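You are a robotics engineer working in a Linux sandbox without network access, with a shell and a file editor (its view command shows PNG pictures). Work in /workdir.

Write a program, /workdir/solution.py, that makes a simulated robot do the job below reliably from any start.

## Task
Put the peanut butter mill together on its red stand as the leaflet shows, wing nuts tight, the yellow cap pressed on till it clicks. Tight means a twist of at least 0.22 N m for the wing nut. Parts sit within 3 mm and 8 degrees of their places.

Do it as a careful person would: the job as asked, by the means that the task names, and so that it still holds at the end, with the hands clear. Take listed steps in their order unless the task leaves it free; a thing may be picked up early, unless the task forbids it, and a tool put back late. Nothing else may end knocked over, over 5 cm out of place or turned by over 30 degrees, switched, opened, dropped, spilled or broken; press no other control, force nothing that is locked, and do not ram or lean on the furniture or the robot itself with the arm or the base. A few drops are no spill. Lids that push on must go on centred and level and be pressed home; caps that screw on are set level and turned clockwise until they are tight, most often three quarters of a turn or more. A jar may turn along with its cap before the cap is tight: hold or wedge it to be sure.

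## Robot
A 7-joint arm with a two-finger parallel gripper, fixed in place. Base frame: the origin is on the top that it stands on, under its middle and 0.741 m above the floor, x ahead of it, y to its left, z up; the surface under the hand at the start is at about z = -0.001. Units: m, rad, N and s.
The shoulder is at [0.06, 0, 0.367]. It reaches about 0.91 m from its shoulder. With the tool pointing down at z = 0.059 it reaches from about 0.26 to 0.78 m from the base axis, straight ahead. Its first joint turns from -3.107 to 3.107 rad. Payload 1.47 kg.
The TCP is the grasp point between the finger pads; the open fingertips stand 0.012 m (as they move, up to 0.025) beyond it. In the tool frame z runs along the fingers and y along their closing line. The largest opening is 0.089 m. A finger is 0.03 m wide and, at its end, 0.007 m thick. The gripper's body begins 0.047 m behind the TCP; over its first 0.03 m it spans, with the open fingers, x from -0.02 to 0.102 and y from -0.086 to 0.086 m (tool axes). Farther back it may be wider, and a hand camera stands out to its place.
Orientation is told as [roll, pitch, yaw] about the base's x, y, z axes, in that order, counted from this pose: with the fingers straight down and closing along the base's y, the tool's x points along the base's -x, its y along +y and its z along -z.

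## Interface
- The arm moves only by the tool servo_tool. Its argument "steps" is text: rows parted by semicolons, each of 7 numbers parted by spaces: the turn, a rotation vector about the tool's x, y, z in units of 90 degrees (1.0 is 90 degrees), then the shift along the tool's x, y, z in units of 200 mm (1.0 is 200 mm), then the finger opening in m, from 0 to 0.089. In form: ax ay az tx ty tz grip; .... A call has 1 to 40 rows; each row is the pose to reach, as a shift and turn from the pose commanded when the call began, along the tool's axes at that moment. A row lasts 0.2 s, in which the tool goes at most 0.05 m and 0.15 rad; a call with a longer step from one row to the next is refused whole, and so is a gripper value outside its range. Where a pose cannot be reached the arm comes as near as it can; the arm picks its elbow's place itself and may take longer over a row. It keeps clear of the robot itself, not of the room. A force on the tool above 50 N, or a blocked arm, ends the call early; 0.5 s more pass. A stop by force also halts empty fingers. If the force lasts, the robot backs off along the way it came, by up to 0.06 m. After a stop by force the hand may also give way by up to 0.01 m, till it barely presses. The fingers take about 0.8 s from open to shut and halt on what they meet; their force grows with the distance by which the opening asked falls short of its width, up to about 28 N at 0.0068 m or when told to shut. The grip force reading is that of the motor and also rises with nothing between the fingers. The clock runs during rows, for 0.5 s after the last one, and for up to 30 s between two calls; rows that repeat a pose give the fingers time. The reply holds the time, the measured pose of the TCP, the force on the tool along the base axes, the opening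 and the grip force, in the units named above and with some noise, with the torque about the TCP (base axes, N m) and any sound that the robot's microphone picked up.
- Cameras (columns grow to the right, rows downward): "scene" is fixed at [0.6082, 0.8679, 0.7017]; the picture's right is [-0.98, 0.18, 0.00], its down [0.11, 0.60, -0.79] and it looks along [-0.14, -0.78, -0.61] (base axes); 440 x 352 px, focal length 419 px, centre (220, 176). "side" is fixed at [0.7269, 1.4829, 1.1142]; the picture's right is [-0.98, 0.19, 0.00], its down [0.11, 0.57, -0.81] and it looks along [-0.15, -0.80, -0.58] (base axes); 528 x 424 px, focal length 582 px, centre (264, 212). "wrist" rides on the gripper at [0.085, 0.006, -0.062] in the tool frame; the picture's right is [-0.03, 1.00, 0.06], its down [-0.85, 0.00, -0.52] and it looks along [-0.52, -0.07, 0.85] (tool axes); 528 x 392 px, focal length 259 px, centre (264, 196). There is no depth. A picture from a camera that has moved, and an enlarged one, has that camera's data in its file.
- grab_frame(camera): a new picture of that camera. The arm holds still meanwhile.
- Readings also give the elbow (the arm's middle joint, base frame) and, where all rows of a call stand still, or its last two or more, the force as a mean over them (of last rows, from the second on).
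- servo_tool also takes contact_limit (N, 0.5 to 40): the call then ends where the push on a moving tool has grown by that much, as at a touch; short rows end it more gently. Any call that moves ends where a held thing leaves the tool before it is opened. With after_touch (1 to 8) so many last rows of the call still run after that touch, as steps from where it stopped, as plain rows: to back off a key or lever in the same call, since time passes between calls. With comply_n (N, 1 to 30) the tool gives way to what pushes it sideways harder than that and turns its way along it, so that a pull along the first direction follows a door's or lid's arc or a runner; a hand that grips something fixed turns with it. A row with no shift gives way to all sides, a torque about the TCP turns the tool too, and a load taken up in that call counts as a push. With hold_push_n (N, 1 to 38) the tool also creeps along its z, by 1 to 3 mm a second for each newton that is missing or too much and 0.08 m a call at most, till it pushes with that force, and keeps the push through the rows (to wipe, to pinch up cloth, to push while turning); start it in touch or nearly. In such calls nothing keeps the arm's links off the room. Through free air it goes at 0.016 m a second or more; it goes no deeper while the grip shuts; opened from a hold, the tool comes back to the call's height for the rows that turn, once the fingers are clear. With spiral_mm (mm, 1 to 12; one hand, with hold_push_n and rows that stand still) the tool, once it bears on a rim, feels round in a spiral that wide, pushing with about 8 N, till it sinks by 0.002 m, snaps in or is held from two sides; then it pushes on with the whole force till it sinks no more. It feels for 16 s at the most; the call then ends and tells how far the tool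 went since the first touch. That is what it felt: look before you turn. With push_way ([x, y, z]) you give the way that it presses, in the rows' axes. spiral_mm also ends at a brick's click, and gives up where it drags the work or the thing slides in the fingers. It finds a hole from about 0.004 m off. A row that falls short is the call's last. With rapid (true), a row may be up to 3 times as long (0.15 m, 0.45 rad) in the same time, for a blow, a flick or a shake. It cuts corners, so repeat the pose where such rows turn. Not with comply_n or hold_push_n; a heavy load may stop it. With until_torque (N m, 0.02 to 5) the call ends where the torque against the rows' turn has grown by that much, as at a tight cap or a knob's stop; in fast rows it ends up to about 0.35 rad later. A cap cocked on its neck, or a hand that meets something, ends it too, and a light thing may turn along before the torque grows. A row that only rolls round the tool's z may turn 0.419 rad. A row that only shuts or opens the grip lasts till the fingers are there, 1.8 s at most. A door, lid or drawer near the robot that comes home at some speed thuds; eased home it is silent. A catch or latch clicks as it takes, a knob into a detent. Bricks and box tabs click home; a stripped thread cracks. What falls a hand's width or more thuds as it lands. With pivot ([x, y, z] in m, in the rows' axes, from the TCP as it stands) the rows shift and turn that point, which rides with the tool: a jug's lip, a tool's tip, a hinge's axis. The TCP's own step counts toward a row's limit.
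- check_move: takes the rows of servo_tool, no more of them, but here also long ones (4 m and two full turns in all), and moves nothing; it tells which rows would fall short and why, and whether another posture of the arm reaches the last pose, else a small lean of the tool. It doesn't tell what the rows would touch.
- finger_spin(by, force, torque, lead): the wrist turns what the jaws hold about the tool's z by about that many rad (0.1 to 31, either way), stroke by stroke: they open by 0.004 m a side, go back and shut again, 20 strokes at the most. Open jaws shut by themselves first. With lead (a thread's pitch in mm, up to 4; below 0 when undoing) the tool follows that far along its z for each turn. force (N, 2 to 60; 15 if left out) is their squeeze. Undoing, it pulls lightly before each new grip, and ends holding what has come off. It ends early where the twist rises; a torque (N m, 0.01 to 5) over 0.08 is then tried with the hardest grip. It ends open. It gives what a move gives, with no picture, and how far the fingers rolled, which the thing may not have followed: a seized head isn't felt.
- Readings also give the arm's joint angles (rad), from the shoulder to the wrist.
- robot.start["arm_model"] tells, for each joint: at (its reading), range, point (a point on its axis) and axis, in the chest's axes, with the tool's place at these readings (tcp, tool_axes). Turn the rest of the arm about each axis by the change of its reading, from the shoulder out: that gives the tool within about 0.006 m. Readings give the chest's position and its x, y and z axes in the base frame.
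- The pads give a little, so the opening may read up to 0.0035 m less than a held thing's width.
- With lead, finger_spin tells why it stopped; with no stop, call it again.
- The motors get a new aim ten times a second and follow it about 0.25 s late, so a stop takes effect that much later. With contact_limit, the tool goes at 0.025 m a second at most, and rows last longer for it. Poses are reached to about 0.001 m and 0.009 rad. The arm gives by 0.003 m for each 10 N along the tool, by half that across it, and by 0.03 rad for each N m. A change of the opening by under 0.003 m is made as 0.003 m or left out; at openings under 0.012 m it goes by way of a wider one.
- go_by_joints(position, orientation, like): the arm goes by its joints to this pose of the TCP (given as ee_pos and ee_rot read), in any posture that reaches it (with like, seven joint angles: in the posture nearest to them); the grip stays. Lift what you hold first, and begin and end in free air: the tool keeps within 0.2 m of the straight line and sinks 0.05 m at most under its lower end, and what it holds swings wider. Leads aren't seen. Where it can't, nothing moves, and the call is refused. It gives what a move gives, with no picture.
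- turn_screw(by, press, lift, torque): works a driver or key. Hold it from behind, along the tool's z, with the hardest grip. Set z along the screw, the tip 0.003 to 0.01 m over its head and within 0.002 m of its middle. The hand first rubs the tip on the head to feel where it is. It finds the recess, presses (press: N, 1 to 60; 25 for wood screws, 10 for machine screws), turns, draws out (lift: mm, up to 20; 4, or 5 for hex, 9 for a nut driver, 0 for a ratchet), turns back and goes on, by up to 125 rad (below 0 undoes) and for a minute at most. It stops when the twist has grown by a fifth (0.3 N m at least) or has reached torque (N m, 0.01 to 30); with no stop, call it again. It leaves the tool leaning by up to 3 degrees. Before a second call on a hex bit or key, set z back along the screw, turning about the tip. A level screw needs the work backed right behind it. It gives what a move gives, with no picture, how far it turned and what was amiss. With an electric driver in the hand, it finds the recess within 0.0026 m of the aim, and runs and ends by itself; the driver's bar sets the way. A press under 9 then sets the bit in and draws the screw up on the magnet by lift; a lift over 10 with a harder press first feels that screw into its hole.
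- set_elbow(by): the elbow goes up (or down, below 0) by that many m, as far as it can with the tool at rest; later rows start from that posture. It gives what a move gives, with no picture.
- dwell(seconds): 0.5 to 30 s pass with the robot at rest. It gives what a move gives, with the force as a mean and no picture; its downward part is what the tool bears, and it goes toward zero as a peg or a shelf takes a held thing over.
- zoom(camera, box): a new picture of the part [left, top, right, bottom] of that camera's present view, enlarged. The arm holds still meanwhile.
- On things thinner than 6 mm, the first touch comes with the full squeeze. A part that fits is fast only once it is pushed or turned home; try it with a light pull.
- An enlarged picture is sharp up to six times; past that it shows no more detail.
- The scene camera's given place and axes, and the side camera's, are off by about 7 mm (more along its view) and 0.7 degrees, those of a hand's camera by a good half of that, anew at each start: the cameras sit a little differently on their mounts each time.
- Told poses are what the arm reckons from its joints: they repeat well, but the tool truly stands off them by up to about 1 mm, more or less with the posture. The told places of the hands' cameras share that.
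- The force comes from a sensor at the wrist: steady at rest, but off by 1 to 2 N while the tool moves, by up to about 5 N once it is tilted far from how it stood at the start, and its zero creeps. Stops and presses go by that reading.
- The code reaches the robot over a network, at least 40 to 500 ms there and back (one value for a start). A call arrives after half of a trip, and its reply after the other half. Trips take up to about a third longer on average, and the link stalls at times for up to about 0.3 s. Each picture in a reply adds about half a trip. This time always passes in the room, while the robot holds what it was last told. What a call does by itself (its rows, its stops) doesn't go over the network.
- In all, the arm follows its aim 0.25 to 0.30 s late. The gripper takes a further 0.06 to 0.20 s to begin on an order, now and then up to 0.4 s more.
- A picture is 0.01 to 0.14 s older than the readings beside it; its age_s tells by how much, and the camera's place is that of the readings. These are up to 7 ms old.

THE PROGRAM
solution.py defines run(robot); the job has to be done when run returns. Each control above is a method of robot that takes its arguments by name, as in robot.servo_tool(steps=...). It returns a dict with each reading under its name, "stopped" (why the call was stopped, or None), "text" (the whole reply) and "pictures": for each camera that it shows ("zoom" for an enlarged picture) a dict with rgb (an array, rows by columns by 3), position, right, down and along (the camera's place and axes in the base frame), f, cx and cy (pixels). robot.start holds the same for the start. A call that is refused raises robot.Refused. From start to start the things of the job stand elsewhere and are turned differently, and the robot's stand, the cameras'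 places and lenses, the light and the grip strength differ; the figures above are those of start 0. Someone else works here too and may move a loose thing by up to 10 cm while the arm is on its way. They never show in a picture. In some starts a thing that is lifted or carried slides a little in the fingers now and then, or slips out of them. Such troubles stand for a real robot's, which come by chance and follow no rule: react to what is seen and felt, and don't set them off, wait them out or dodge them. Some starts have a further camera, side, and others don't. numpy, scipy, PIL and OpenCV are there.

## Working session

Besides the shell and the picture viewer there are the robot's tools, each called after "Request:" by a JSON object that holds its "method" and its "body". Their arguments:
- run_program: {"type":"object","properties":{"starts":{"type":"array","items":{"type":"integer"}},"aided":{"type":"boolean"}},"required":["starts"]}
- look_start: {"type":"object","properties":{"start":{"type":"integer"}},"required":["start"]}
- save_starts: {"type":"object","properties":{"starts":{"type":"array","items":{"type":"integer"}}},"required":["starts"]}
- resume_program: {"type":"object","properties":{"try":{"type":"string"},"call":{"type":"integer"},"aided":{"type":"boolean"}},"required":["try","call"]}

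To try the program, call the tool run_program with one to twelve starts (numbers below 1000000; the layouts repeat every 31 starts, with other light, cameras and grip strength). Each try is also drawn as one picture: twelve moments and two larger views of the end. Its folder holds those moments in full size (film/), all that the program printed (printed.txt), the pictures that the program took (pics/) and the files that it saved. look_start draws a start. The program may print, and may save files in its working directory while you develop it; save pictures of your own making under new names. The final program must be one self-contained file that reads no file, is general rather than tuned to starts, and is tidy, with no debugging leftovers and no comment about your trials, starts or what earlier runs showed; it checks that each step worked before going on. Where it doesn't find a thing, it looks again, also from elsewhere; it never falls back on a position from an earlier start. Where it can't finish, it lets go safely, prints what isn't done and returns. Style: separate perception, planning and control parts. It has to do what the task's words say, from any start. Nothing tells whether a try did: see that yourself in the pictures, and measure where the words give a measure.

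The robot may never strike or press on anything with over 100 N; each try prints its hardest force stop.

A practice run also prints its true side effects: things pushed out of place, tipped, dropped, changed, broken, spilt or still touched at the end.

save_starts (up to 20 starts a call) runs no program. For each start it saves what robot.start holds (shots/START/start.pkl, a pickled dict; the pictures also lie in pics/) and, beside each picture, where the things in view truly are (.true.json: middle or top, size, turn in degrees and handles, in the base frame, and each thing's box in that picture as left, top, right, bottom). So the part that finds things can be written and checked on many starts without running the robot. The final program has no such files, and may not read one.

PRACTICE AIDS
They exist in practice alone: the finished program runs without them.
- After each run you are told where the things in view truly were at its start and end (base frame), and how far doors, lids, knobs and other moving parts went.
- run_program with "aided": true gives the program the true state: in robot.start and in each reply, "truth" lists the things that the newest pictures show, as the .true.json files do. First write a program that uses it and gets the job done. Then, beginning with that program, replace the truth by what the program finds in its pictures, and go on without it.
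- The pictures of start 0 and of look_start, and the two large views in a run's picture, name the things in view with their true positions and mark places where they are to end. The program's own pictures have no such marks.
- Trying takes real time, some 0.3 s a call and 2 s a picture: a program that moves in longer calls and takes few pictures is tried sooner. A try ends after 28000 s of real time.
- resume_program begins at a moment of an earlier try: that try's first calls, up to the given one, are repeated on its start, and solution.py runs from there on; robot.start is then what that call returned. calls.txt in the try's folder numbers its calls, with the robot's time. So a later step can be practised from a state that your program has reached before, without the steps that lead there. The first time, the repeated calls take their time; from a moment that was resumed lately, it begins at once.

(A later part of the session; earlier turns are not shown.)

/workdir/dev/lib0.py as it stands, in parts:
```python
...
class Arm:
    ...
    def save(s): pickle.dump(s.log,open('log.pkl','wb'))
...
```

```bash
cd /workdir && cat src/35_survey.py
```

```text
# =============================================================================
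# Perception: the survey of the table
# =============================================================================

class Chart:
    """A square grid on a level plane."""

    def __init__(self, middle, half, cell):
        self.corner, self.cell, self.count = middle - half * (X + Y), cell, int(2 * half / cell)

    def points(self, cells):
        return self.corner + np.asarray(cells, float) @ [X, Y] * self.cell

    def cells(self, points):
        return (points - self.corner)[..., :2] / self.cell

    def draw(self, view, image):
        """An image of that view as it falls on the plane."""
        lens = np.array([[view.f, 0, view.centre[0]], [0, view.f, view.centre[1]], Z])
        plane = np.column_stack([X * self.cell, Y * self.cell, self.corner - view.pose.p])
        return cv2.warpPerspective(image, lens @ view.pose.R.T @ plane, (self.count,) * 2,
                                   flags=cv2.INTER_LINEAR | cv2.WARP_INVERSE_MAP)

    def peaks(self, image, apart, least):
        """The places of the image's peaks, highest first."""
        image = image.astype(np.float32)
        while image.max() > least:
            cell = cv2.minMaxLoc(image)[3]
            yield self.points(cell)
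            cv2.circle(image, cell, int(apart / self.cell), least - 1, -1)


def find_stand(views, near):
    """The stand, roughly, from the reddest places that the views show, or None."""
    chart = Chart(near * [1, 1, 0] + 0.07 * Z, 0.6, 5 * MM)
    red = seen = 0
    for view in views:
        mask = chart.draw(view, view.open_pixels())
        red, seen = red + mask * (chart.draw(view, view.smooth(2.2)) @ [1, -1, 0]), seen + mask
    red = cv2.blur(red / np.maximum(seen, 1), (19, 19))
    for place in itertools.islice(chart.peaks(red, 0.08, 0.1), 4):
        guesses = [Body(STAND, Pose(place - 0.075 * Z, turn(Z * yaw)), 0.96) for yaw in circle(30)]
        fits = [refine(body, views, reach=8 * MM, x=0.02, y=0.02, z=0.003, yaw=0.2, scale=0.03)
                for _, body in scan(guesses, views, 0.05, 6 * MM, keep=4)]
        score, stand = best_scored((support(fit, views)[0], fit) for fit in fits)
        if score > 0.35:
            return stand
    return None


def match_stand(rough, views):
    """The stand in close pictures; the rough one may be off in size and place, askew, or the other way round."""
    sized = scan([replace(rough, scale=scale) for scale in np.arange(0.84, 1.11, 0.02)], views, 0.04, 2 * MM)[0][1]
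    fits = []
    for half_turn in (0, np.pi):
        guesses = [sized.at(sized.pose.turned(Z * (half_turn + yaw))) for yaw in np.linspace(-0.18, 0.18, 13)]
        guess = scan(guesses, views, 6 * MM, 2 * MM)[0][1]
        fits.append(refine(guess, views, reach=3 * MM, x=0.01, y=0.01, yaw=0.1, scale=0.05))
    return max(fits, key=lambda fit: support(fit, views)[0])


def grain_matches(views, chart):
    """Pairs of views, with the pixels at which both show the same spots of the table's grain."""
    grid = np.array(list(itertools.product(range(20, chart.count - 20, 32), repeat=2)), np.float32)
    maps = []
    for view in views:
        tones = chart.draw(view, view.smooth(0.5).mean(2))
        detail = tones - cv2.GaussianBlur(tones, (0, 0), 4)
        detail /= np.sqrt(cv2.GaussianBlur(detail ** 2, (0, 0), 4)) + 1e-3
        free = sample(cv2.erode(chart.draw(view, view.open_pixels()), np.ones((35, 35))), grid) > 0
        maps.append((view, np.clip(128 + 40 * detail, 0, 255).astype(np.uint8), free))
    for (a, map_a, free_a), (b, map_b, free_b) in itertools.combinations(maps, 2):
        cells = grid[free_a & free_b]
        if len(cells) < 10:
            continue
        moved, found, error = cv2.calcOpticalFlowPyrLK(map_a, map_b, cells, None, winSize=(31, 31), maxLevel=2)
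        good = (found.ravel() > 0) & (error.ravel() < 22)
        if good.sum() >= 5:
            yield a, a.project(chart.points(cells[good])), b, b.project(chart.points(moved[good]))


def calibrate(views, middle, table_z=None):
    """The camera's offset from its told pose, and the table's height, at which the views agree."""
    def adopt(numbers):
        correction = Pose(numbers[:3], turn(numbers[3:6]))
        for view in views:
            view.pose = view.told @ correction
        return correction, numbers[6] if table_z is None else table_z

    def misfit(numbers):
        z = adopt(numbers)[1]
        gaps = [(a.on_level(in_a, z) - b.on_level(in_b, z))[:, :2].ravel() for a, in_a, b, in_b in matches]
        return np.concatenate([*gaps, 0.03 * numbers]) / MM

    numbers = np.zeros(7)
    for cell, tolerance in ((4 * MM, 2.0), (2.5 * MM, 0.6), (1.5 * MM, 0.3), (1.5 * MM, 0.3)):
        matches = list(grain_matches(views, Chart(np.r_[middle[:2], adopt(numbers)[1]], 0.45, cell)))
        numbers = least_squares(misfit, numbers, loss="cauchy", f_scale=tolerance, x_scale=MM).x
    return adopt(numbers)


def find_leaflet(views, stand):
    """The leaflet, which stands behind the stand and faces it, or None."""
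    best = 0.4, None
    for x, y in itertools.product((0, -0.12, 0.12, -0.24, 0.24), (0.34, 0.46)):
        place = stand.pose.apply(x * X + y * Y)
        guesses = [Body(LEAFLET, Pose(place, turn(Z * (stand.pose.yaw + yaw))), scale)
                   for yaw in np.arange(-0.2, 0.21, 0.05) for scale in (0.94, 1.0, 1.06)]
        for _, guess in scan(guesses, views, 0.09, 12 * MM, keep=3):
            fit = refine(guess, views, reach=0.02, x=0.05, y=0.05, yaw=0.2, scale=0.1)
            best = best_scored([best, (support(fit, views)[0], fit)])
        if best[0] > 0.75:
            break
    return best[1]


def middle_value(layers):
    """The median of the layers where they are not NaN, and 0 where all are."""
    layers = np.sort(layers, 0)
    count = np.isfinite(layers).sum(0, keepdims=True)
    pair = [np.take_along_axis(layers, np.maximum(count - k, 0) // 2, 0)[0] for k in (0, 1)]
    return np.nan_to_num(sum(pair) / 2)


def find_table_edge(views, stand, fixed):
    """The corners of the wooden top round the stand."""
    chart = Chart(stand.pose.p, 0.8, 5 * MM)
    warmth = middle_value([np.where(chart.draw(view, view.open_pixels(fixed)),
                                    chart.draw(view, view.smooth(1.5)) @ [1, 0, -1], np.nan) for view in views])
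    near = slice(chart.count // 2 - 40, chart.count // 2 + 40)
    wood = np.uint8(warmth > 0.65 * np.percentile(warmth[near, near], 60))
    labels = cv2.connectedComponents(cv2.morphologyEx(wood, cv2.MORPH_OPEN, np.ones((13, 13))))[1]
    top = np.isin(labels, labels[near, near]) & (labels > 0)
    return chart.points(cv2.boxPoints(cv2.minAreaRect(cv2.findNonZero(np.uint8(top)))))


class TableMap:
    """The table's colours, scaled so that bare wood varies by about 1, where no known body covers it."""

    def __init__(self, views, chart, corners, known):
        top = np.zeros((chart.count,) * 2, np.uint8)
        cv2.fillConvexPoly(top, np.int32(chart.cells(corners)), 1)
        layers = [np.full((*top.shape, 3), np.nan, np.float32)]
        for view in views:
            mask = cv2.erode(top & chart.draw(view, view.open_pixels(known)), None) > 0
            if mask.sum() > 500:
                tones = chart.draw(view, view.smooth(0.5))
                layers.append(np.where(mask[..., None], tones - np.median(tones[mask], 0), np.nan))
        self.chart, self.seen = chart, np.isfinite(layers).any(0)[..., 0]
        colours = middle_value(layers)[tuple(distance_transform_edt(~self.seen, return_indices=True)[1])]
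        wood = (colours - cv2.blur(colours, (21, 21)))[self.seen][::3]
        for _ in range(6):
            spread = wood.T @ wood / (len(wood) + 1) + 0.01 ** 2 * np.eye(3) + 0.04 ** 2
            whiten = np.linalg.cholesky(np.linalg.inv(spread))
            wood = wood[norm(wood @ whiten) < 3]
        self.colours = np.uint8(np.clip(128 + 4 * colours @ whiten, 0, 255))

    def spots(self, radius):
        """Places where a patch of about that radius stands out, the clearest first."""
        cells = radius / self.chart.cell
        around = cv2.medianBlur(self.colours, int(2 * cells) * 2 + 1)
        contrast = np.minimum(norm(np.float32(self.colours) - around) / 4, 6) * self.seen
        return self.chart.peaks(cv2.GaussianBlur(contrast, (0, 0), 0.3 * cells), 1.1 * radius, 1.6)


def clearest(views, place, others, count=4):
    """The views that show a place from nearest, one for each camera position."""
    ring = place + 0.01 * Z + 0.015 * towards(circle(6))
    chosen = []
    for view in sorted(views, key=lambda v: (round(norm(v.pose.p - place), 2), norm(v.project(place) - v.size / 2))):
        if len(chosen) < count and all(norm(view.pose.p - v.pose.p) > 0.02 for v in chosen):
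            seen = view.shows(view.project(ring), 10)
            for body in (view.hand, *others):
                seen = seen & ~body.hides(ring, view.pose.p) if seen.any() else seen
            if seen.sum() >= 4:
                chosen.append(view)
    return chosen


def likeness(kind, body, views, others):
    """How much the pictures look like that kind of thing in the body's place (up to 1)."""
    score, share = support(body, views, others)
    seen = colour(body, views, others)
    off = np.abs(seen - np.clip(seen, *np.transpose([kind.lightness, kind.warmth]))).sum()
    return score * min(1.0, share / 0.35) - min(0.4, 2 * off)


def best_fit(kind, guesses, views, others, reach, grain):
    """The likeness and the body of the best guess, once slid over the table and refined."""
    is_lying = abs(guesses[0].pose.tilt - np.pi / 2) < 0.1
    spreads = dict(x=0.01, y=0.01, yaw=0.3)
    if is_lying and kind.period and not kind.side_looks:
        spreads.update(pitch=0.1)
    elif kind.slants and guesses[0].pose.tilt > 0.5 and len(views) > 1:
        spreads.update(z=0.01, roll=0.1)
    fits = [refine(guess, views, others, 1.5 * grain, turn(Z * guess.pose.yaw), **spreads)
            for _, guess in scan(guesses, views, reach, grain, others, keep=2)]
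    return best_scored((likeness(kind, fit, views, others), fit) for fit in fits)


SEEN, SURE = 0.5, 0.72
SMALL = 0.025


@dataclass(frozen=True)
class Group:
    """Kinds that show on the table as a patch of about that radius, within reach of their middles."""
    kinds: tuple
    patch: float
    reach: float
    tries: int


GROUPS = (Group((UPPER, HOPPER, PLATE, BLOCK), 0.045, 0.04, 6),
          Group((CRANK, SPINDLE), 0.022, 0.075, 12),
          Group((WORM, BUSH, RING, NUT, CAP, SPACER, SPRING), 0.013, 0.018, 14))


@dataclass(eq=False)
class Part:
    """A loose thing; its body is None while its place is not known."""
    kind: Kind
    body: Body = None
    fitted: bool = False
    misses: int = 0
    lost_at: list = field(default_factory=list)
    doubted_at: list = field(default_factory=list)


class Scene:
    """What is known of the table and of the things on it."""

    def __init__(self, stand, leaflet, views):
        self.stand, self.scale, self.table_z = stand, stand.scale, stand.pose.p[2]
        self.fixed = [stand, leaflet, Body(ROBOT_BASE, Pose())]
        self.wall = Body(WALL, leaflet.pose)
        self.corners = find_table_edge(views, stand, self.fixed)
        self.parts = [Part(kind) for kind in KINDS for _ in range(kind.count)]

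    def bodies(self, *but):
        return self.fixed + [part.body for part in self.parts if part.body and part not in but]

    def of_kind(self, kind):
        return [part for part in self.parts if part.kind is kind]

    def missing(self, *kinds):
        return [part for part in self.parts if part.kind in kinds and not part.body]

    def match(self, kind, posture, place, views, others, reach):
        """The likeness and the body of a thing that rests in that posture within reach of a place."""
        radius = kind.shape.radius
        grain = np.clip(0.08 * radius, 1.5 * MM, 5 * MM)
        period, looks = (kind.period, ()) if abs(posture[2, 2]) > 0.99 else (2 * np.pi, kind.side_looks)
        count = 3 if period == HEX else max(1, int(np.ceil(period * radius / grain / 2.5)))
        guesses = [kind.resting(place, turn(Z * yaw) @ posture, self.scale) for yaw in circle(count, period)]
        sets = [[replace(guess, shape=shape) for guess in guesses] for shape in looks or [kind.shape]]
        return best_scored(best_fit(kind, alike, views, others, reach, grain) for alike in sets)

    def suspects(self, group, views, middle, half):
        """The places in a square of the table where something of the group's size lies, the clearest first."""
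        chart = Chart(np.r_[middle[:2], self.table_z], half, 2 * MM)
        return TableMap(views, chart, self.corners, self.bodies()).spots(group.patch)

    def identify(self, coarse, fine, middle, half, fallen):
        """Looks for the missing parts in a square of the table; if fallen, on any of their faces."""
        for group in GROUPS:
            self.spot_spindle(fine)
            parts, finds = self.missing(*group.kinds), []
            if not parts:
                continue
            for place in itertools.islice(self.suspects(group, coarse, middle, half), group.tries + 2 * len(parts)):
                views = clearest(fine, place, self.bodies())
                if not views or not self.missing(*group.kinds) or self.is_taken(place):
                    continue
                here = [(*self.match(kind, posture, place, views, self.bodies(), group.reach), kind)
                        for kind in group.kinds if self.missing(kind)
                        for posture in (kind.postures + kind.slants)[:None if fallen else 1]]
                self.assign(here, SURE)
                finds += here
            self.assign(finds, SEEN)

    def is_taken(self, place):
        return any(norm((part.body.skin - place)[:, :2]).min() < 6 * MM for part in self.parts
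                   if part.body and not part.fitted)

    def assign(self, finds, least):
        for score, body, kind in sorted(finds, key=lambda find: -find[0]):
            for part in self.missing(kind)[:1]:
                doubted = any(norm(place - body.middle) < 0.012 for place in part.doubted_at)
                if score > (SURE if doubted else least) and not any(body.overlaps(b) for b in self.bodies()):
                    part.body = body

    def spot_spindle(self, views):
        """Looks for the missing spindle in its block."""
        block = self.of_kind(BLOCK)[0].body
        for part in self.missing(SPINDLE) if block else ():
            views = clearest(views, block.point(0, 0, 90), self.fixed)
            guesses = [Body(SPINDLE.shape, Pose(block.point(0, 0, 5), turn(Z * yaw)), self.scale)
                       for yaw in circle(4, HEX)]
            if views:
                score, body = best_fit(SPINDLE, guesses, views, self.bodies(), 3 * MM, 1.5 * MM)
                part.body = body if score > 0.4 else None

    def forget(self, part):
        if part.body:
            part.lost_at.append(part.body.middle)
            part.doubted_at.append(part.body.middle)
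        part.body = None

    def refit(self, part, view, fallen=False):
        """Corrects a loose part's pose from a close picture; forgets the part if it is not there."""
        kind, body, others = part.kind, part.body, self.bodies(part)
        score, fit = 0, None
        if not fallen:
            yaws = circle(8, HEX) - HEX / 2 if kind.period == HEX and body.pose.tilt < 0.1 else [0]
            guesses = [body.at(body.pose @ Pose(R=turn(Z * yaw))) for yaw in yaws]
            score, fit = best_fit(kind, guesses, [view], others, 7 * MM, 1 * MM)
        if score < SURE or kind is NUT:
            rival = best_scored(self.match(kind, posture, body.ground, [view], others, 0.025)
                                for posture in kind.postures)
            if rival[0] > max(SEEN, score + 0.03):
                score, fit = rival
        if score > 0.4:
            part.body = fit
        else:
            self.forget(part)
        return part.body is not None

    def review(self, views):
        """Forgets the loose parts that the views show to be gone."""
        for part in self.parts:
            near = part.body and not part.fitted and clearest(views, part.body.middle, self.bodies(part))
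            if near and support(part.body, near, self.bodies(part))[1] > 0.5:
                if best_fit(part.kind, [part.body], near, self.bodies(part), 3 * MM, 1.5 * MM)[0] < 0.35:
                    self.forget(part)

    def fit_over(self, part, seat, views, heights=(0,)):
        """The likeness and the body of a part that is about its seat, or by any of these heights over it."""
        yaws = {NUT: circle(24, np.pi), SPINDLE: circle(8, HEX), UPPER: (0, 0.2, -0.2)}.get(part.kind, (0,))
        sags = (0, 0.035, 0.07, 0.1) if part.kind is CRANK else (0,)
        guesses = [seat.at(seat.pose @ Pose(height * Z, turn(Z * yaw + Y * sag)))
                   for yaw, sag, height in itertools.product(yaws, sags, heights)]
        return best_fit(part.kind, guesses, views, self.bodies(part), 6 * MM, 1 * MM)

    def spot_seated(self, part, seat, views):
        """Looks whether a part that was let go on its seat is there; forgets it if not."""
        score, body = self.fit_over(part, seat, views)
        shift, angle = seat.pose.apart(body.pose)
        part.fitted = score > 0.4 and shift < 4.5 * MM and (part.kind is not UPPER or angle < 0.05)
        part.body = body
        if not part.fitted:
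            self.forget(part)

    def spot_threaded(self, part, seat, rise, views):
        """Looks for a missing part on its way down to its seat, which is that long."""
        views = clearest(views, seat.middle + 0.01 * Z, self.fixed)
        score, body = self.fit_over(part, seat, views, np.arange(0, rise + 1 * MM, 2 * MM)) if views else (0, None)
        if score > 0.54:
            part.body = body
            if seat.pose.apart(body.pose)[0] < 3.5 * MM:
                self.spot_seated(part, seat, views)

    def spot_on_mill(self, part, views):
        """Looks for a missing small part on the level faces of the stand and of what is fitted to it."""
        def has(kind):
            return self.of_kind(kind)[0].fitted

        finds, top = [], 106.8 if has(UPPER) else 96.7 if has(PLATE) else BOWL_FLOOR
        places = [*(towards(circle(12)) * [62, 46, 0] + 10 * Z), *(towards(circle(7)) * 32 + top * Z)]
        for place in (self.stand.point(*place) for place in places if part.kind.shape.radius < SMALL):
            if near := clearest(views, place, self.bodies()):
                finds += [(*self.match(part.kind, posture, place, near, self.bodies(), 0.024), part.kind)
                          for posture in part.kind.postures]
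        self.assign(finds, 0.6)
```

```bash
cd /workdir && cat src/60_control.py src/62_eye.py src/64_scout.py
```

```text
# =============================================================================
# Control
# =============================================================================

class Setback(Exception):
    """A step did not work out; it may be tried again."""


class Arm:
    """Moves the arm and keeps track of its readings and of the pose last commanded."""

    def __init__(self, robot):
        self.robot = robot
        self.model = ArmModel(robot.start)
        self.opening = min(robot.start["grip_width"], FULL_OPENING)
        self.has_clicked = False
        self.read(robot.start)
        self.aim = self.tool

    def read(self, reply):
        self.tool = Pose(np.array(reply["ee_pos"]),
                         Rotation.from_euler("xyz", reply["ee_rot"]).as_matrix() @ TOOL_DOWN)
        self.joints = np.array(reply["joint angles"])
        self.force = np.array(reply.get("mean force", reply["ft_force"]))
        self.torque = np.array(reply["moment"])
        self.width = reply["grip_width"]
        self.has_clicked |= bool(re.search("heard: .*(click|snap)", reply["text"]))
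        self.stopped = reply["stopped"] or ("out of reach" if "out of reach" in reply["text"] else None)

    @property
    def is_holding(self):
        return self.width > self.opening + 1 * MM and "left the tool" not in (self.stopped or "")

    def servo(self, poses, **options):
        """One servo call through these poses; tells whether it ran to its end."""
        begin, end, rows = self.aim, poses[-1], []
        for pose in poses:
            step = begin.inverse() @ pose
            numbers = (*turn_vector(step.R) / (np.pi / 2), *step.p / 0.2, min(self.opening, 0.0888))
            rows.append(" ".join(f"{n:.6f}" for n in numbers))
        try:
            self.read(self.robot.servo_tool(steps="; ".join(rows), **options))
        except self.robot.Refused as refusal:
            raise Setback(f"a move was refused ({refusal})")
        way = end.p - begin.p
        if not self.stopped:
            self.aim = end if norm(self.tool.p - end.p) < 8 * MM or norm(self.force) > 4 else self.tool
        elif "on the row's line" in self.stopped and begin.apart(end)[1] < 0.02:
            self.aim = begin.blend(end, (self.tool.p - begin.p) @ way / max(way @ way, 1e-12))
        else:
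            self.aim = self.tool
        return not self.stopped

    def follow(self, poses, **options):
        return all(self.servo(poses[k:k + 40], **options) for k in range(0, len(poses), 40))

    def line(self, *corners, step=0.03):
        """Poses in short steps from the present aim through the corners."""
        poses = []
        for a, b in zip((self.aim, *corners), corners):
            count = int(max(np.divide(a.apart(b), (step, 0.12)))) + 1
            poses += [a.blend(b, (k + 1) / count) for k in range(count)]
        return poses

    def move(self, pose, step=0.03, rest=0, **options):
        return self.follow(self.line(pose, step=step) + [pose] * rest, **options)

    def feel(self, pose, limit, step):
        """Moves slowly towards the pose; tells whether it got there without a touch."""
        return self.move(pose, step, contact_limit=limit)

    def spiral(self, push):
        """Bears down and feels round in a spiral, then follows the way in if there is one."""
        self.servo([self.aim] * 2, hold_push_n=push, spiral_mm=4, push_way=(-Z @ self.aim.R).tolist())
        self.aim = self.tool

    def bear(self, place, push):
        """Bears down with that force, and steers towards a place against the arm's sideways give."""
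        aim = self.aim.shifted((place - self.tool.p) * [1, 1, 0])
        self.follow(self.line(aim, step=1 * MM) + [aim] * 7, hold_push_n=push)

    def grip(self, opening):
        opening = float(np.clip(opening, 0, FULL_OPENING))
        if abs(opening - self.opening) > 1 * MM:
            self.opening = opening
            self.follow([self.aim] * 2)

    def swing_to(self, pose, joints, halvings=3):
        """Goes to a pose by the joints, in the given posture; in shorter legs if it is refused."""
        angles = Rotation.from_matrix(pose.R @ TOOL_DOWN).as_euler("xyz")
        try:
            self.read(self.robot.go_by_joints(position=pose.p.tolist(), orientation=angles.tolist(),
                                              like=joints.tolist()))
        except self.robot.Refused:
            halfway = (self.joints + joints) / 2
            if not halvings or np.abs(joints - halfway).max() < 0.1:
                return self.move(pose)
            return (self.swing_to(self.model.forward(halfway)[0], halfway, halvings - 1)
                    and self.swing_to(pose, joints, halvings - 1))
        arrived = not self.stopped and self.tool.apart(pose)[0] < 5 * MM
        self.aim = pose if arrived else self.tool
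        return arrived

    def travel(self, pose, room, load=None):
        """Goes to a pose through free air; tells whether it got there."""
        goal = self.model.solve(pose)
        plan = partial(plan_route, self.model, room, self.joints, goal, self.width, load)
        route = goal is not None and (plan(strays=0) or plan(strays=30))
        if not route:
            return False
        poses = [self.model.forward(joints)[0] for joints in route[:-1]] + [pose]
        return all(self.swing_to(*leg) for leg in zip(poses, route))


class Eye:
    """The wrist camera."""

    def __init__(self, robot, arm):
        self.robot, self.arm = robot, arm
        self.lens = View(robot.start["pictures"]["wrist"])
        self.told_mount = arm.tool.inverse() @ self.lens.told
        self.correction = Pose()

    @property
    def mount(self):
        return self.told_mount @ self.correction

    def enlarge(self, corner, size):
        box = [int(round(n)) for n in (*corner, *(corner + size))]
        return self.robot.zoom(camera="wrist", box=box)["pictures"]["zoom"]

    def view(self, picture):
        view = View(picture, self.correction)
        view.hand = Body(finger_shape(round(self.arm.width / MM)), view.told @ self.told_mount.inverse())
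        return view

    def wide(self):
        return self.view(self.robot.grab_frame(camera="wrist")["pictures"]["wrist"])

    def quarters(self):
        size = 0.55 * self.lens.size
        return [self.view(self.enlarge((self.lens.size - size) * corner, size))
                for corner in itertools.product((0, 1), repeat=2)]

    def close_up(self, points, margin):
        """An enlarged picture that holds these points, with a margin (a length) round them."""
        local = (self.arm.tool @ self.mount).local(np.atleast_2d(points))
        scale = self.lens.f / np.maximum(local[:, 2:], 0.02)
        low, high = ((local[:, :2] - margin) * scale).min(0), ((local[:, :2] + margin) * scale).max(0)
        finest = max(1 / 6, 0.16 * MM * scale.mean())
        size = self.lens.size * np.clip(((high - low) / self.lens.size).max(), finest, 1)
        corner = np.clip(self.lens.centre + (low + high - size) / 2, 0, self.lens.size - size)
        return self.view(self.enlarge(corner, size))


class Scout:
    """Takes the camera round the table."""

    def __init__(self, arm, eye):
        self.arm, self.eye = arm, eye
        self.variations = itertools.cycle(((1.0, 1.0, 0.0), (1.3, 0.85, 0.4), (0.6, 1.1, -0.4)))

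    def sweep(self, angles):
        """The angles in the order that spares the wrist a long turn."""
        return angles[::-1] if self.arm.joints[6] < 0 else angles

    def pan(self, height):
        """Wide pictures all round the hand's place."""
        place, views = np.r_[self.arm.tool.p[:2], height], []
        for angle in self.sweep((-2.36, -0.79, 0.79, 2.36)):
            pose = Pose(place, leaning(self.arm.model.bearing(place) + angle))
            joints = self.arm.model.solve(pose)
            if joints is not None and self.arm.swing_to(pose, joints):
                views.append(self.eye.wide())
        return views

    def circle(self, middle, radius, height, angles, room):
        """Stops with the camera looking down from each of some places round the middle."""
        mount, bearing = self.eye.mount, self.arm.model.bearing(middle)
        down = np.arctan2(-mount.R[0, 2], mount.R[2, 2])
        self.arm.grip(FULL_OPENING)
        for angle in self.sweep(angles):
            place = middle + radius * towards(bearing + angle) + height * Z
            for share, lean in ((0.6, down), (0.3, down), (0.6, 0.25), (0.3, 0.25), (0.3, 0.8)):
                axes = leaning(bearing + share * angle, lean)
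                pose = Pose(place - axes @ mount.p, axes)
                if room.for_hand(pose, FULL_OPENING) > 0.025 and self.arm.travel(pose, room):
                    yield
                    break

    def fit_stand(self, stand, wides, close_ups, others, table_z=None):
        """Corrects the camera's mount in all these views, and the stand with it."""
        self.eye.correction, table_z = calibrate(wides, stand.pose.p, table_z)
        for view in (*close_ups, *others):
            view.pose = view.told @ self.eye.correction
        return match_stand(stand.at(Pose(np.r_[stand.pose.p[:2], table_z], stand.pose.R)), close_ups)

    def touch_bowl(self, stand, room):
        """The height of the bowl's floor, by touch."""
        arm, opening = self.arm, 0.03
        floor = stand.point(0, 0, BOWL_FLOOR) + fingertip(opening) * Z
        bearing = arm.model.bearing(floor)
        pose = Pose(floor, leaning(bearing + wrap(stand.pose.yaw + np.pi / 2 - bearing, np.pi)))
        arm.grip(opening)
        if not (arm.travel(pose.shifted(0.11 * Z), room) and arm.move(pose.shifted(0.015 * Z))):
            raise Setback("the stand is out of reach")
        if arm.feel(pose.shifted(-0.015 * Z), 2.5, 1.5 * MM):
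            raise Setback("the stand's bowl is not where it was seen")
        height = arm.tool.p[2] - fingertip(arm.width)
        arm.move(pose.shifted(0.11 * Z))
        return height

    def spot_stand(self):
        """Looks round for the stand, then at it from above; gives it, and the pictures from all round."""
        pan, stand = [], None
        for height in (0.42, 0.52, 0.33):
            if not stand:
                pan += self.pan(height)
                stand = find_stand(pan, self.arm.tool.p)
        if not stand:
            raise Setback("the red stand is not to be seen")
        room = Room([stand, Body(ROBOT_BASE, Pose())], stand.pose.p[2], self.eye.mount)
        for _ in self.circle(stand.pose.p, 0, 0.5, (0,), room):
            stand = match_stand(stand, [self.eye.close_up(stand.skin[::20], 0.03)])
        return stand, pan

    def survey(self):
        """Finds the stand, the leaflet and the parts, and corrects the camera's mount."""
        stand, pan = self.spot_stand()
        behind = stand.pose @ Pose(0.3 * Y)
        room = Room([stand, Body(LEAFLET, behind), Body(WALL, behind), Body(ROBOT_BASE, Pose())],
                    stand.pose.p[2], self.eye.mount)
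        wides, quarters, close_ups = [], [], []
        for _ in self.circle(stand.pose.p, 0.2, 0.56, (-2.6, -1.57, -0.52, 0.52, 1.57, 2.6), room):
            wides.append(self.eye.wide())
            quarters += self.eye.quarters()
            close_ups.append(self.eye.close_up(stand.skin[::20], 0.008))
        if len(wides) < 2:
            raise Setback("the camera cannot be taken round the stand")
        stand = self.fit_stand(stand, pan + wides, close_ups, quarters)
        table_z = self.touch_bowl(stand, room) - BOWL_FLOOR * stand.scale * MM
        stand = self.fit_stand(stand, pan + wides, close_ups, quarters, table_z)
        scene = Scene(stand, find_leaflet(pan + wides, stand) or Body(LEAFLET, behind), wides)
        scene.identify(wides, quarters, stand.pose.p, 0.55, fallen=False)
        return scene

    def comb(self, planner, part, step, place, half, radius, height, angles):
        """Goes round a place twice: to pick out where the part may be in that square, and to look there closely."""
        scene, model, seat = planner.scene, self.arm.model, planner.seat(step)
        middle = model.shoulder + np.clip(model.span(place), 0.3, 0.6) * towards(model.bearing(place))
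        lap = partial(self.circle, np.r_[middle[:2], scene.table_z], radius, height, angles, planner.room())
        wides, quarters, close_ups, seat_views = [], [], [], []
        for _ in lap():
            wides.append(self.eye.wide())
            quarters += self.eye.quarters()
        scene.review(quarters)
        group = next(group for group in GROUPS if part.kind in group.kinds)
        suspects = list(itertools.islice(scene.suspects(group, wides, place, half), 3))
        for _ in lap():
            close_ups += [self.eye.close_up(suspect, seat.radius + group.reach) for suspect in suspects]
            if any(norm((lost - seat.middle)[:2]) < 0.07 for lost in part.lost_at):
                seat_views.append(self.eye.close_up(np.vstack([seat.skin, seat.skin + step.rise * Z]), 0.02))
        scene.spot_threaded(part, seat, step.rise * seat.scale, seat_views)
        scene.identify(wides, close_ups + quarters, place, half, fallen=True)
        if not part.body:
            scene.spot_on_mill(part, quarters)

    def search(self, planner, part, step):
        """Looks for a missing part: round the place where it was lost, then all over the table."""
        rounds = [(place, 0.25, 0.1, 0.4, (-2.1, 0, 2.1)) for place in part.lost_at[-1:]]
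        rounds += [(planner.scene.stand.pose.p, 0.65, 0.25, 0.5, (-2.7, -1.8, -0.9, 0, 0.9, 1.8, 2.7))]
        wider, higher, further = next(self.variations)
        for place, half, radius, height, angles in rounds:
            self.comb(planner, part, step, place, half, wider * radius, higher * height, np.add(angles, further))
            if part.body:
                return
        part.doubted_at.clear()
        raise Setback(f"the {part.kind.name} is not to be seen")
```

```bash
cd /workdir && awk '{print $4}' runs/053_start466/calls.txt | uniq -c | awk '{n+=$1; printf "%s:%s(%d) ", n, $2, $1}' | cut -c1-7000; echo; ls runs/053_start466/pics | grep png | head -120 | tr '\n' ' '
```

```text
1:go_by_joints(1) 2:grab_frame(1) 3:go_by_joints(1) 4:grab_frame(1) 5:go_by_joints(1) 6:grab_frame(1) 7:go_by_joints(1) 8:grab_frame(1) 9:go_by_joints(1) 10:zoom(1) 11:go_by_joints(1) 12:grab_frame(1) 17:zoom(5) 18:go_by_joints(1) 19:grab_frame(1) 24:zoom(5) 25:go_by_joints(1) 26:grab_frame(1) 31:zoom(5) 32:go_by_joints(1) 33:grab_frame(1) 38:zoom(5) 39:go_by_joints(1) 40:grab_frame(1) 45:zoom(5) 46:go_by_joints(1) 47:grab_frame(1) 52:zoom(5) 53:servo_tool(1) 54:go_by_joints(1) 58:servo_tool(4) 59:go_by_joints(1) 60:zoom(1) 64:servo_tool(4) 66:go_by_joints(2) 67:servo_tool(1) 69:zoom(2) 73:servo_tool(4) 74:zoom(1) 75:servo_tool(1) 77:go_by_joints(2) 78:zoom(1) 82:servo_tool(4) 84:go_by_joints(2) 85:servo_tool(1) 87:zoom(2) 91:servo_tool(4) 92:zoom(1) 93:servo_tool(1) 94:go_by_joints(1) 95:zoom(1) 96:go_by_joints(1) 97:zoom(1) 101:servo_tool(4) 102:go_by_joints(1) 103:servo_tool(1) 105:zoom(2) 109:servo_tool(4) 110:zoom(1) 111:servo_tool(1) 112:go_by_joints(1) 113:zoom(1) 114:go_by_joints(1) 115:zoom(1) 119:servo_tool(4) 121:go_by_joints(2) 122:servo_tool(1) 124:zoom(2) 129:servo_tool(5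) 130:zoom(1) 131:servo_tool(1) 132:go_by_joints(1) 133:zoom(1) 134:go_by_joints(1) 135:zoom(1) 139:servo_tool(4) 140:go_by_joints(1) 141:servo_tool(1) 143:zoom(2) 148:servo_tool(5) 149:zoom(1) 150:servo_tool(1) 151:go_by_joints(1) 152:zoom(1) 156:servo_tool(4) 157:go_by_joints(1) 158:servo_tool(1) 160:zoom(2) 164:servo_tool(4) 165:zoom(1) 166:servo_tool(1) 167:go_by_joints(1) 168:zoom(1) 172:servo_tool(4) 173:go_by_joints(1) 174:servo_tool(1) 176:zoom(2) 180:servo_tool(4) 181:zoom(1) 182:servo_tool(1) 184:go_by_joints(2) 185:zoom(1) 189:servo_tool(4) 191:go_by_joints(2) 192:servo_tool(1) 194:zoom(2) 199:servo_tool(5) 200:zoom(1) 201:servo_tool(1) 202:go_by_joints(1) 203:zoom(1) 207:servo_tool(4) 214:go_by_joints(7) 215:servo_tool(1) 217:zoom(2) 222:servo_tool(5) 223:zoom(1) 224:servo_tool(1) 226:go_by_joints(2) 227:zoom(1) 231:servo_tool(4) 232:go_by_joints(1) 233:servo_tool(1) 235:zoom(2) 240:servo_tool(5) 241:zoom(1) 242:servo_tool(1) 243:go_by_joints(1) 244:grab_frame(1) 248:zoom(4) 249:go_by_joints(1) 250:grab_frame(1) 254:zoom(4) 255:go_by_joints(1) 256:grab_frame(1) 260:zoom(4) 261:go_by_joints(1) 265:zoom(4) 266:go_by_joints(1) 270:zoom(4) 271:go_by_joints(1) 275:zoom(4) 277:go_by_joints(2) 279:servo_tool(2) 280:grab_frame(1) 284:zoom(4) 285:go_by_joints(1) 286:grab_frame(1) 290:zoom(4) 291:go_by_joints(1) 292:grab_frame(1) 296:zoom(4) 297:go_by_joints(1) 298:grab_frame(1) 302:zoom(4) 303:go_by_joints(1) 304:grab_frame(1) 308:zoom(4) 309:go_by_joints(1) 310:grab_frame(1) 314:zoom(4) 315:go_by_joints(1) 316:grab_frame(1) 320:zoom(4) 321:go_by_joints(1) 325:zoom(4) 326:go_by_joints(1) 330:zoom(4) 331:go_by_joints(1) 335:zoom(4) 336:go_by_joints(1) 340:zoom(4) 341:go_by_joints(1) 345:zoom(4) 346:go_by_joints(1) 350:zoom(4) 353:go_by_joints(3) 354:servo_tool(1) 358:zoom(4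) 359:go_by_joints(1) 360:grab_frame(1) 364:zoom(4) 365:go_by_joints(1) 366:grab_frame(1) 370:zoom(4) 371:go_by_joints(1) 372:grab_frame(1) 376:zoom(4) 377:go_by_joints(1) 381:zoom(4) 382:go_by_joints(1) 386:zoom(4) 387:go_by_joints(1) 391:zoom(4) 392:go_by_joints(1) 393:grab_frame(1) 397:zoom(4) 398:go_by_joints(1) 399:grab_frame(1) 403:zoom(4) 404:go_by_joints(1) 405:grab_frame(1) 409:zoom(4) 410:go_by_joints(1) 411:grab_frame(1) 415:zoom(4) 416:go_by_joints(1) 417:grab_frame(1) 421:zoom(4) 422:go_by_joints(1) 426:zoom(4) 427:go_by_joints(1) 431:zoom(4) 432:go_by_joints(1) 436:zoom(4) 437:go_by_joints(1) 441:zoom(4) 442:go_by_joints(1) 446:zoom(4) 447:go_by_joints(1) 448:grab_frame(1) 452:zoom(4) 453:go_by_joints(1) 454:grab_frame(1) 458:zoom(4) 459:go_by_joints(1) 460:grab_frame(1) 464:zoom(4) 465:go_by_joints(1) 469:zoom(4) 470:go_by_joints(1) 474:zoom(4) 475:go_by_joints(1) 479:zoom(4) 480:go_by_joints(1) 481:grab_frame(1) 485:zoom(4) 486:go_by_joints(1) 487:grab_frame(1) 491:zoom(4) 492:go_by_joints(1) 493:grab_frame(1) 497:zoom(4) 498:go_by_joints(1) 499:grab_frame(1) 503:zoom(4) 504:go_by_joints(1) 505:grab_frame(1) 509:zoom(4) 510:go_by_joints(1) 511:grab_frame(1) 515:zoom(4) 516:go_by_joints(1) 517:grab_frame(1) 521:zoom(4) 522:go_by_joints(1) 526:zoom(4) 527:go_by_joints(1) 531:zoom(4) 532:go_by_joints(1) 536:zoom(4) 537:go_by_joints(1) 541:zoom(4) 542:go_by_joints(1) 546:zoom(4) 547:go_by_joints(1) 551:zoom(4) 552:go_by_joints(1) 556:zoom(4) 557:go_by_joints(1) 558:grab_frame(1) 562:zoom(4) 563:go_by_joints(1) 564:grab_frame(1) 568:zoom(4) 569:go_by_joints(1) 570:grab_frame(1) 574:zoom(4) 575:go_by_joints(1) 579:zoom(4) 580:go_by_joints(1) 584:zoom(4) 585:go_by_joints(1) 589:zoom(4) 590:go_by_joints(1) 591:grab_frame(1) 595:zoom(4) 596:go_by_joints(1) 597:grab_frame(1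) 601:zoom(4) 602:go_by_joints(1) 603:grab_frame(1) 607:zoom(4) 608:go_by_joints(1) 609:grab_frame(1) 613:zoom(4) 614:go_by_joints(1) 615:grab_frame(1) 619:zoom(4) 620:go_by_joints(1) 621:grab_frame(1) 625:zoom(4) 628:go_by_joints(3) 629:servo_tool(1) 630:grab_frame(1) 634:zoom(4) 641:servo_tool(7) 645:zoom(4) 646:go_by_joints(1) 650:zoom(4) 651:go_by_joints(1) 655:zoom(4) 656:go_by_joints(1) 660:zoom(4) 661:go_by_joints(1) 665:zoom(4) 666:go_by_joints(1) 670:zoom(4) 671:go_by_joints(1) 675:zoom(4) 676:go_by_joints(1) 677:grab_frame(1) 681:zoom(4) 682:go_by_joints(1) 683:grab_frame(1) 687:zoom(4) 688:go_by_joints(1) 689:grab_frame(1) 693:zoom(4) 694:go_by_joints(1) 698:zoom(4) 699:go_by_joints(1) 703:zoom(4) 704:go_by_joints(1) 708:zoom(4) 709:go_by_joints(1) 710:grab_frame(1) 714:zoom(4) 715:go_by_joints(1) 716:grab_frame(1) 720:zoom(4) 721:go_by_joints(1) 722:grab_frame(1) 726:zoom(4) 727:go_by_joints(1) 728:grab_frame(1) 732:zoom(4) 733:go_by_joints(1) 734:grab_frame(1) 738:zoom(4) 739:go_by_joints(1) 743:zoom(4) 744:go_by_joints(1) 748:zoom(4) 749:go_by_joints(1) 753:zoom(4) 754:go_by_joints(1) 758:zoom(4) 759:go_by_joints(1) 763:zoom(4) 764:go_by_joints(1) 765:grab_frame(1) 769:zoom(4) 770:go_by_joints(1) 771:grab_frame(1) 775:zoom(4) 776:go_by_joints(1) 777:grab_frame(1) 781:zoom(4) 782:go_by_joints(1) 786:zoom(4) 787:go_by_joints(1) 791:zoom(4) 792:go_by_joints(1) 796:zoom(4) 797:go_by_joints(1) 798:grab_frame(1) 802:zoom(4) 803:go_by_joints(1) 804:grab_frame(1) 808:zoom(4) 809:go_by_joints(1) 810:grab_frame(1) 814:zoom(4) 815:go_by_joints(1) 816:grab_frame(1) 820:zoom(4) 821:go_by_joints(1) 822:grab_frame(1) 826:zoom(4) 827:go_by_joints(1) 828:grab_frame(1) 832:zoom(4) 833:go_by_joints(1) 834:grab_frame(1) 838:zoom(4) 839:go_by_joints(1) 843:zoom(4) 844:go_by_joints(1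) 848:zoom(4) 849:go_by_joints(1) 853:zoom(4) 854:go_by_joints(1) 858:zoom(4) 859:go_by_joints(1) 863:zoom(4) 864:go_by_joints(1) 868:zoom(4) 869:go_by_joints(1) 873:zoom(4) 874:go_by_joints(1) 875:grab_frame(1) 879:zoom(4) 880:go_by_joints(1) 881:grab_frame(1) 885:zoom(4) 886:go_by_joints(1) 887:grab_frame(1) 891:zoom(4) 892:go_by_joints(1) 896:zoom(4) 897:go_by_joints(1) 901:zoom(4) 902:go_by_joints(1) 906:zoom(4) 907:go_by_joints(1) 908:grab_frame(1) 912:zoom(4) 913:go

000_scene.png 000_side.png 000_wrist.png 002_wrist.png 005_wrist.png 007_wrist.png 010_wrist.png 013_zoom.png 015_wrist.png 016_zoom.png 017_zoom.png 018_zoom.png 019_zoom.png 020_zoom.png 023_wrist.png 024_zoom.png 025_zoom.png 026_zoom.png 027_zoom.png 028_zoom.png 031_wrist.png 032_zoom.png 033_zoom.png 034_zoom.png 035_zoom.png 036_zoom.png 038_wrist.png 039_zoom.png 040_zoom.png 041_zoom.png 042_zoom.png 043_zoom.png 046_wrist.png 047_zoom.png 048_zoom.png 049_zoom.png 050_zoom.png 051_zoom.png 053_wrist.png 054_zoom.png 055_zoom.png 056_zoom.png 057_zoom.png 059_zoom.png 070_zoom.png 080_zoom.png 081_zoom.png 087_zoom.png 092_zoom.png 1000_zoom.png 1001_zoom.png 1002_zoom.png 1004_wrist.png 1005_zoom.png 1006_zoom.png 1007_zoom.png 1008_zoom.png 1010_wrist.png 1011_zoom.png 1012_zoom.png 1013_zoom.png 1014_zoom.png 1016_wrist.png 1017_zoom.png 1018_zoom.png 1019_zoom.png 1020_zoom.png 102_zoom.png 1030_wrist.png 1031_zoom.png 1032_zoom.png 1033_zoom.png 1034_zoom.png 103_zoom.png 1055_zoom.png 1056_zoom.png 1057_zoom.png 1058_zoom.png 1060_zoom.png 1061_zoom.png 1062_zoom.png 1063_zoom.png 1065_zoom.png 1066_zoom.png 1067_zoom.png 1068_zoom.png 1070_zoom.png 1071_zoom.png 1072_zoom.png 1073_zoom.png 1075_zoom.png 1076_zoom.png 1077_zoom.png 1078_zoom.png 1080_zoom.png 1081_zoom.png 1082_zoom.png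 1083_zoom.png 1085_zoom.png 1086_zoom.png 1087_zoom.png 1088_zoom.png 1090_wrist.png 1091_zoom.png 1092_zoom.png 1093_zoom.png 1094_zoom.png 1097_wrist.png 1098_zoom.png 1099_zoom.png 109_zoom.png 1100_zoom.png 1101_zoom.png 1103_wrist.png 1104_zoom.png 1105_zoom.png 1106_zoom.png 1107_zoom.png 1109_zoom.png 1110_zoom.png 
```

```bash
cd /workdir && sed -n 200,245p runs/053_start466/calls.txt | tr '\n' ';'; echo; ls runs/053_start466/pics | grep png | sort -n | sed -n 70,110p | tr '\n' ' '
```

```text
200 336.9 s zoom;201 340.1 s servo_tool;202 342.1 s go_by_joints;203 342.3 s zoom;204 343.8 s servo_tool;205 346.1 s servo_tool;206 347.8 s servo_tool;207 350.1 s servo_tool;208 351.3 s go_by_joints;209 352.7 s go_by_joints;210 354.1 s go_by_joints;211 355.9 s go_by_joints;212 358.9 s go_by_joints;213 360.8 s go_by_joints;214 362.1 s go_by_joints;215 363.8 s servo_tool;216 364.0 s zoom;217 364.6 s zoom;218 366.1 s servo_tool;219 369.8 s servo_tool;220 378.0 s servo_tool;221 379.3 s servo_tool;222 381.0 s servo_tool;223 381.2 s zoom;224 385.4 s servo_tool;225 386.7 s go_by_joints;226 389.7 s go_by_joints;227 389.9 s zoom;228 391.1 s servo_tool;229 393.0 s servo_tool;230 394.6 s servo_tool;231 396.4 s servo_tool;232 398.5 s go_by_joints;233 400.2 s servo_tool;234 400.4 s zoom;235 400.9 s zoom;236 402.4 s servo_tool;237 405.2 s servo_tool;238 413.2 s servo_tool;239 414.7 s servo_tool;240 416.4 s servo_tool;241 416.6 s zoom;242 418.6 s servo_tool;243 420.7 s go_by_joints;244 420.8 s grab_frame;245 421.1 s zoom;
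188_zoom.png 194_zoom.png 197_zoom.png 205_zoom.png 206_zoom.png 212_zoom.png 217_zoom.png 226_zoom.png 227_zoom.png 233_zoom.png 237_zoom.png 251_zoom.png 252_zoom.png 259_zoom.png 263_zoom.png 271_zoom.png 272_zoom.png 278_zoom.png 282_wrist.png 283_zoom.png 284_zoom.png 285_zoom.png 286_zoom.png 288_wrist.png 289_zoom.png 290_zoom.png 291_zoom.png 292_zoom.png 294_wrist.png 295_zoom.png 296_zoom.png 297_zoom.png 298_zoom.png 300_zoom.png 301_zoom.png 302_zoom.png 303_zoom.png 305_zoom.png 306_zoom.png 307_zoom.png 308_zoom.png 
```

```bash
cd /workdir && python -c "
from PIL import Image
n=['237','251','252','259','263','271','272','278','303']
ims=[Image.open(f'runs/053_start466/pics/{k}_zoom.png').convert('RGB').resize((528,392)) for k in n]
W=Image.new('RGB',(528*3,392*3))
for i,m in enumerate(ims): W.paste(m,(528*(i%3),392*(i//3)))
W.save('/tmp/m466.png')"
```

```text
(no output)
```

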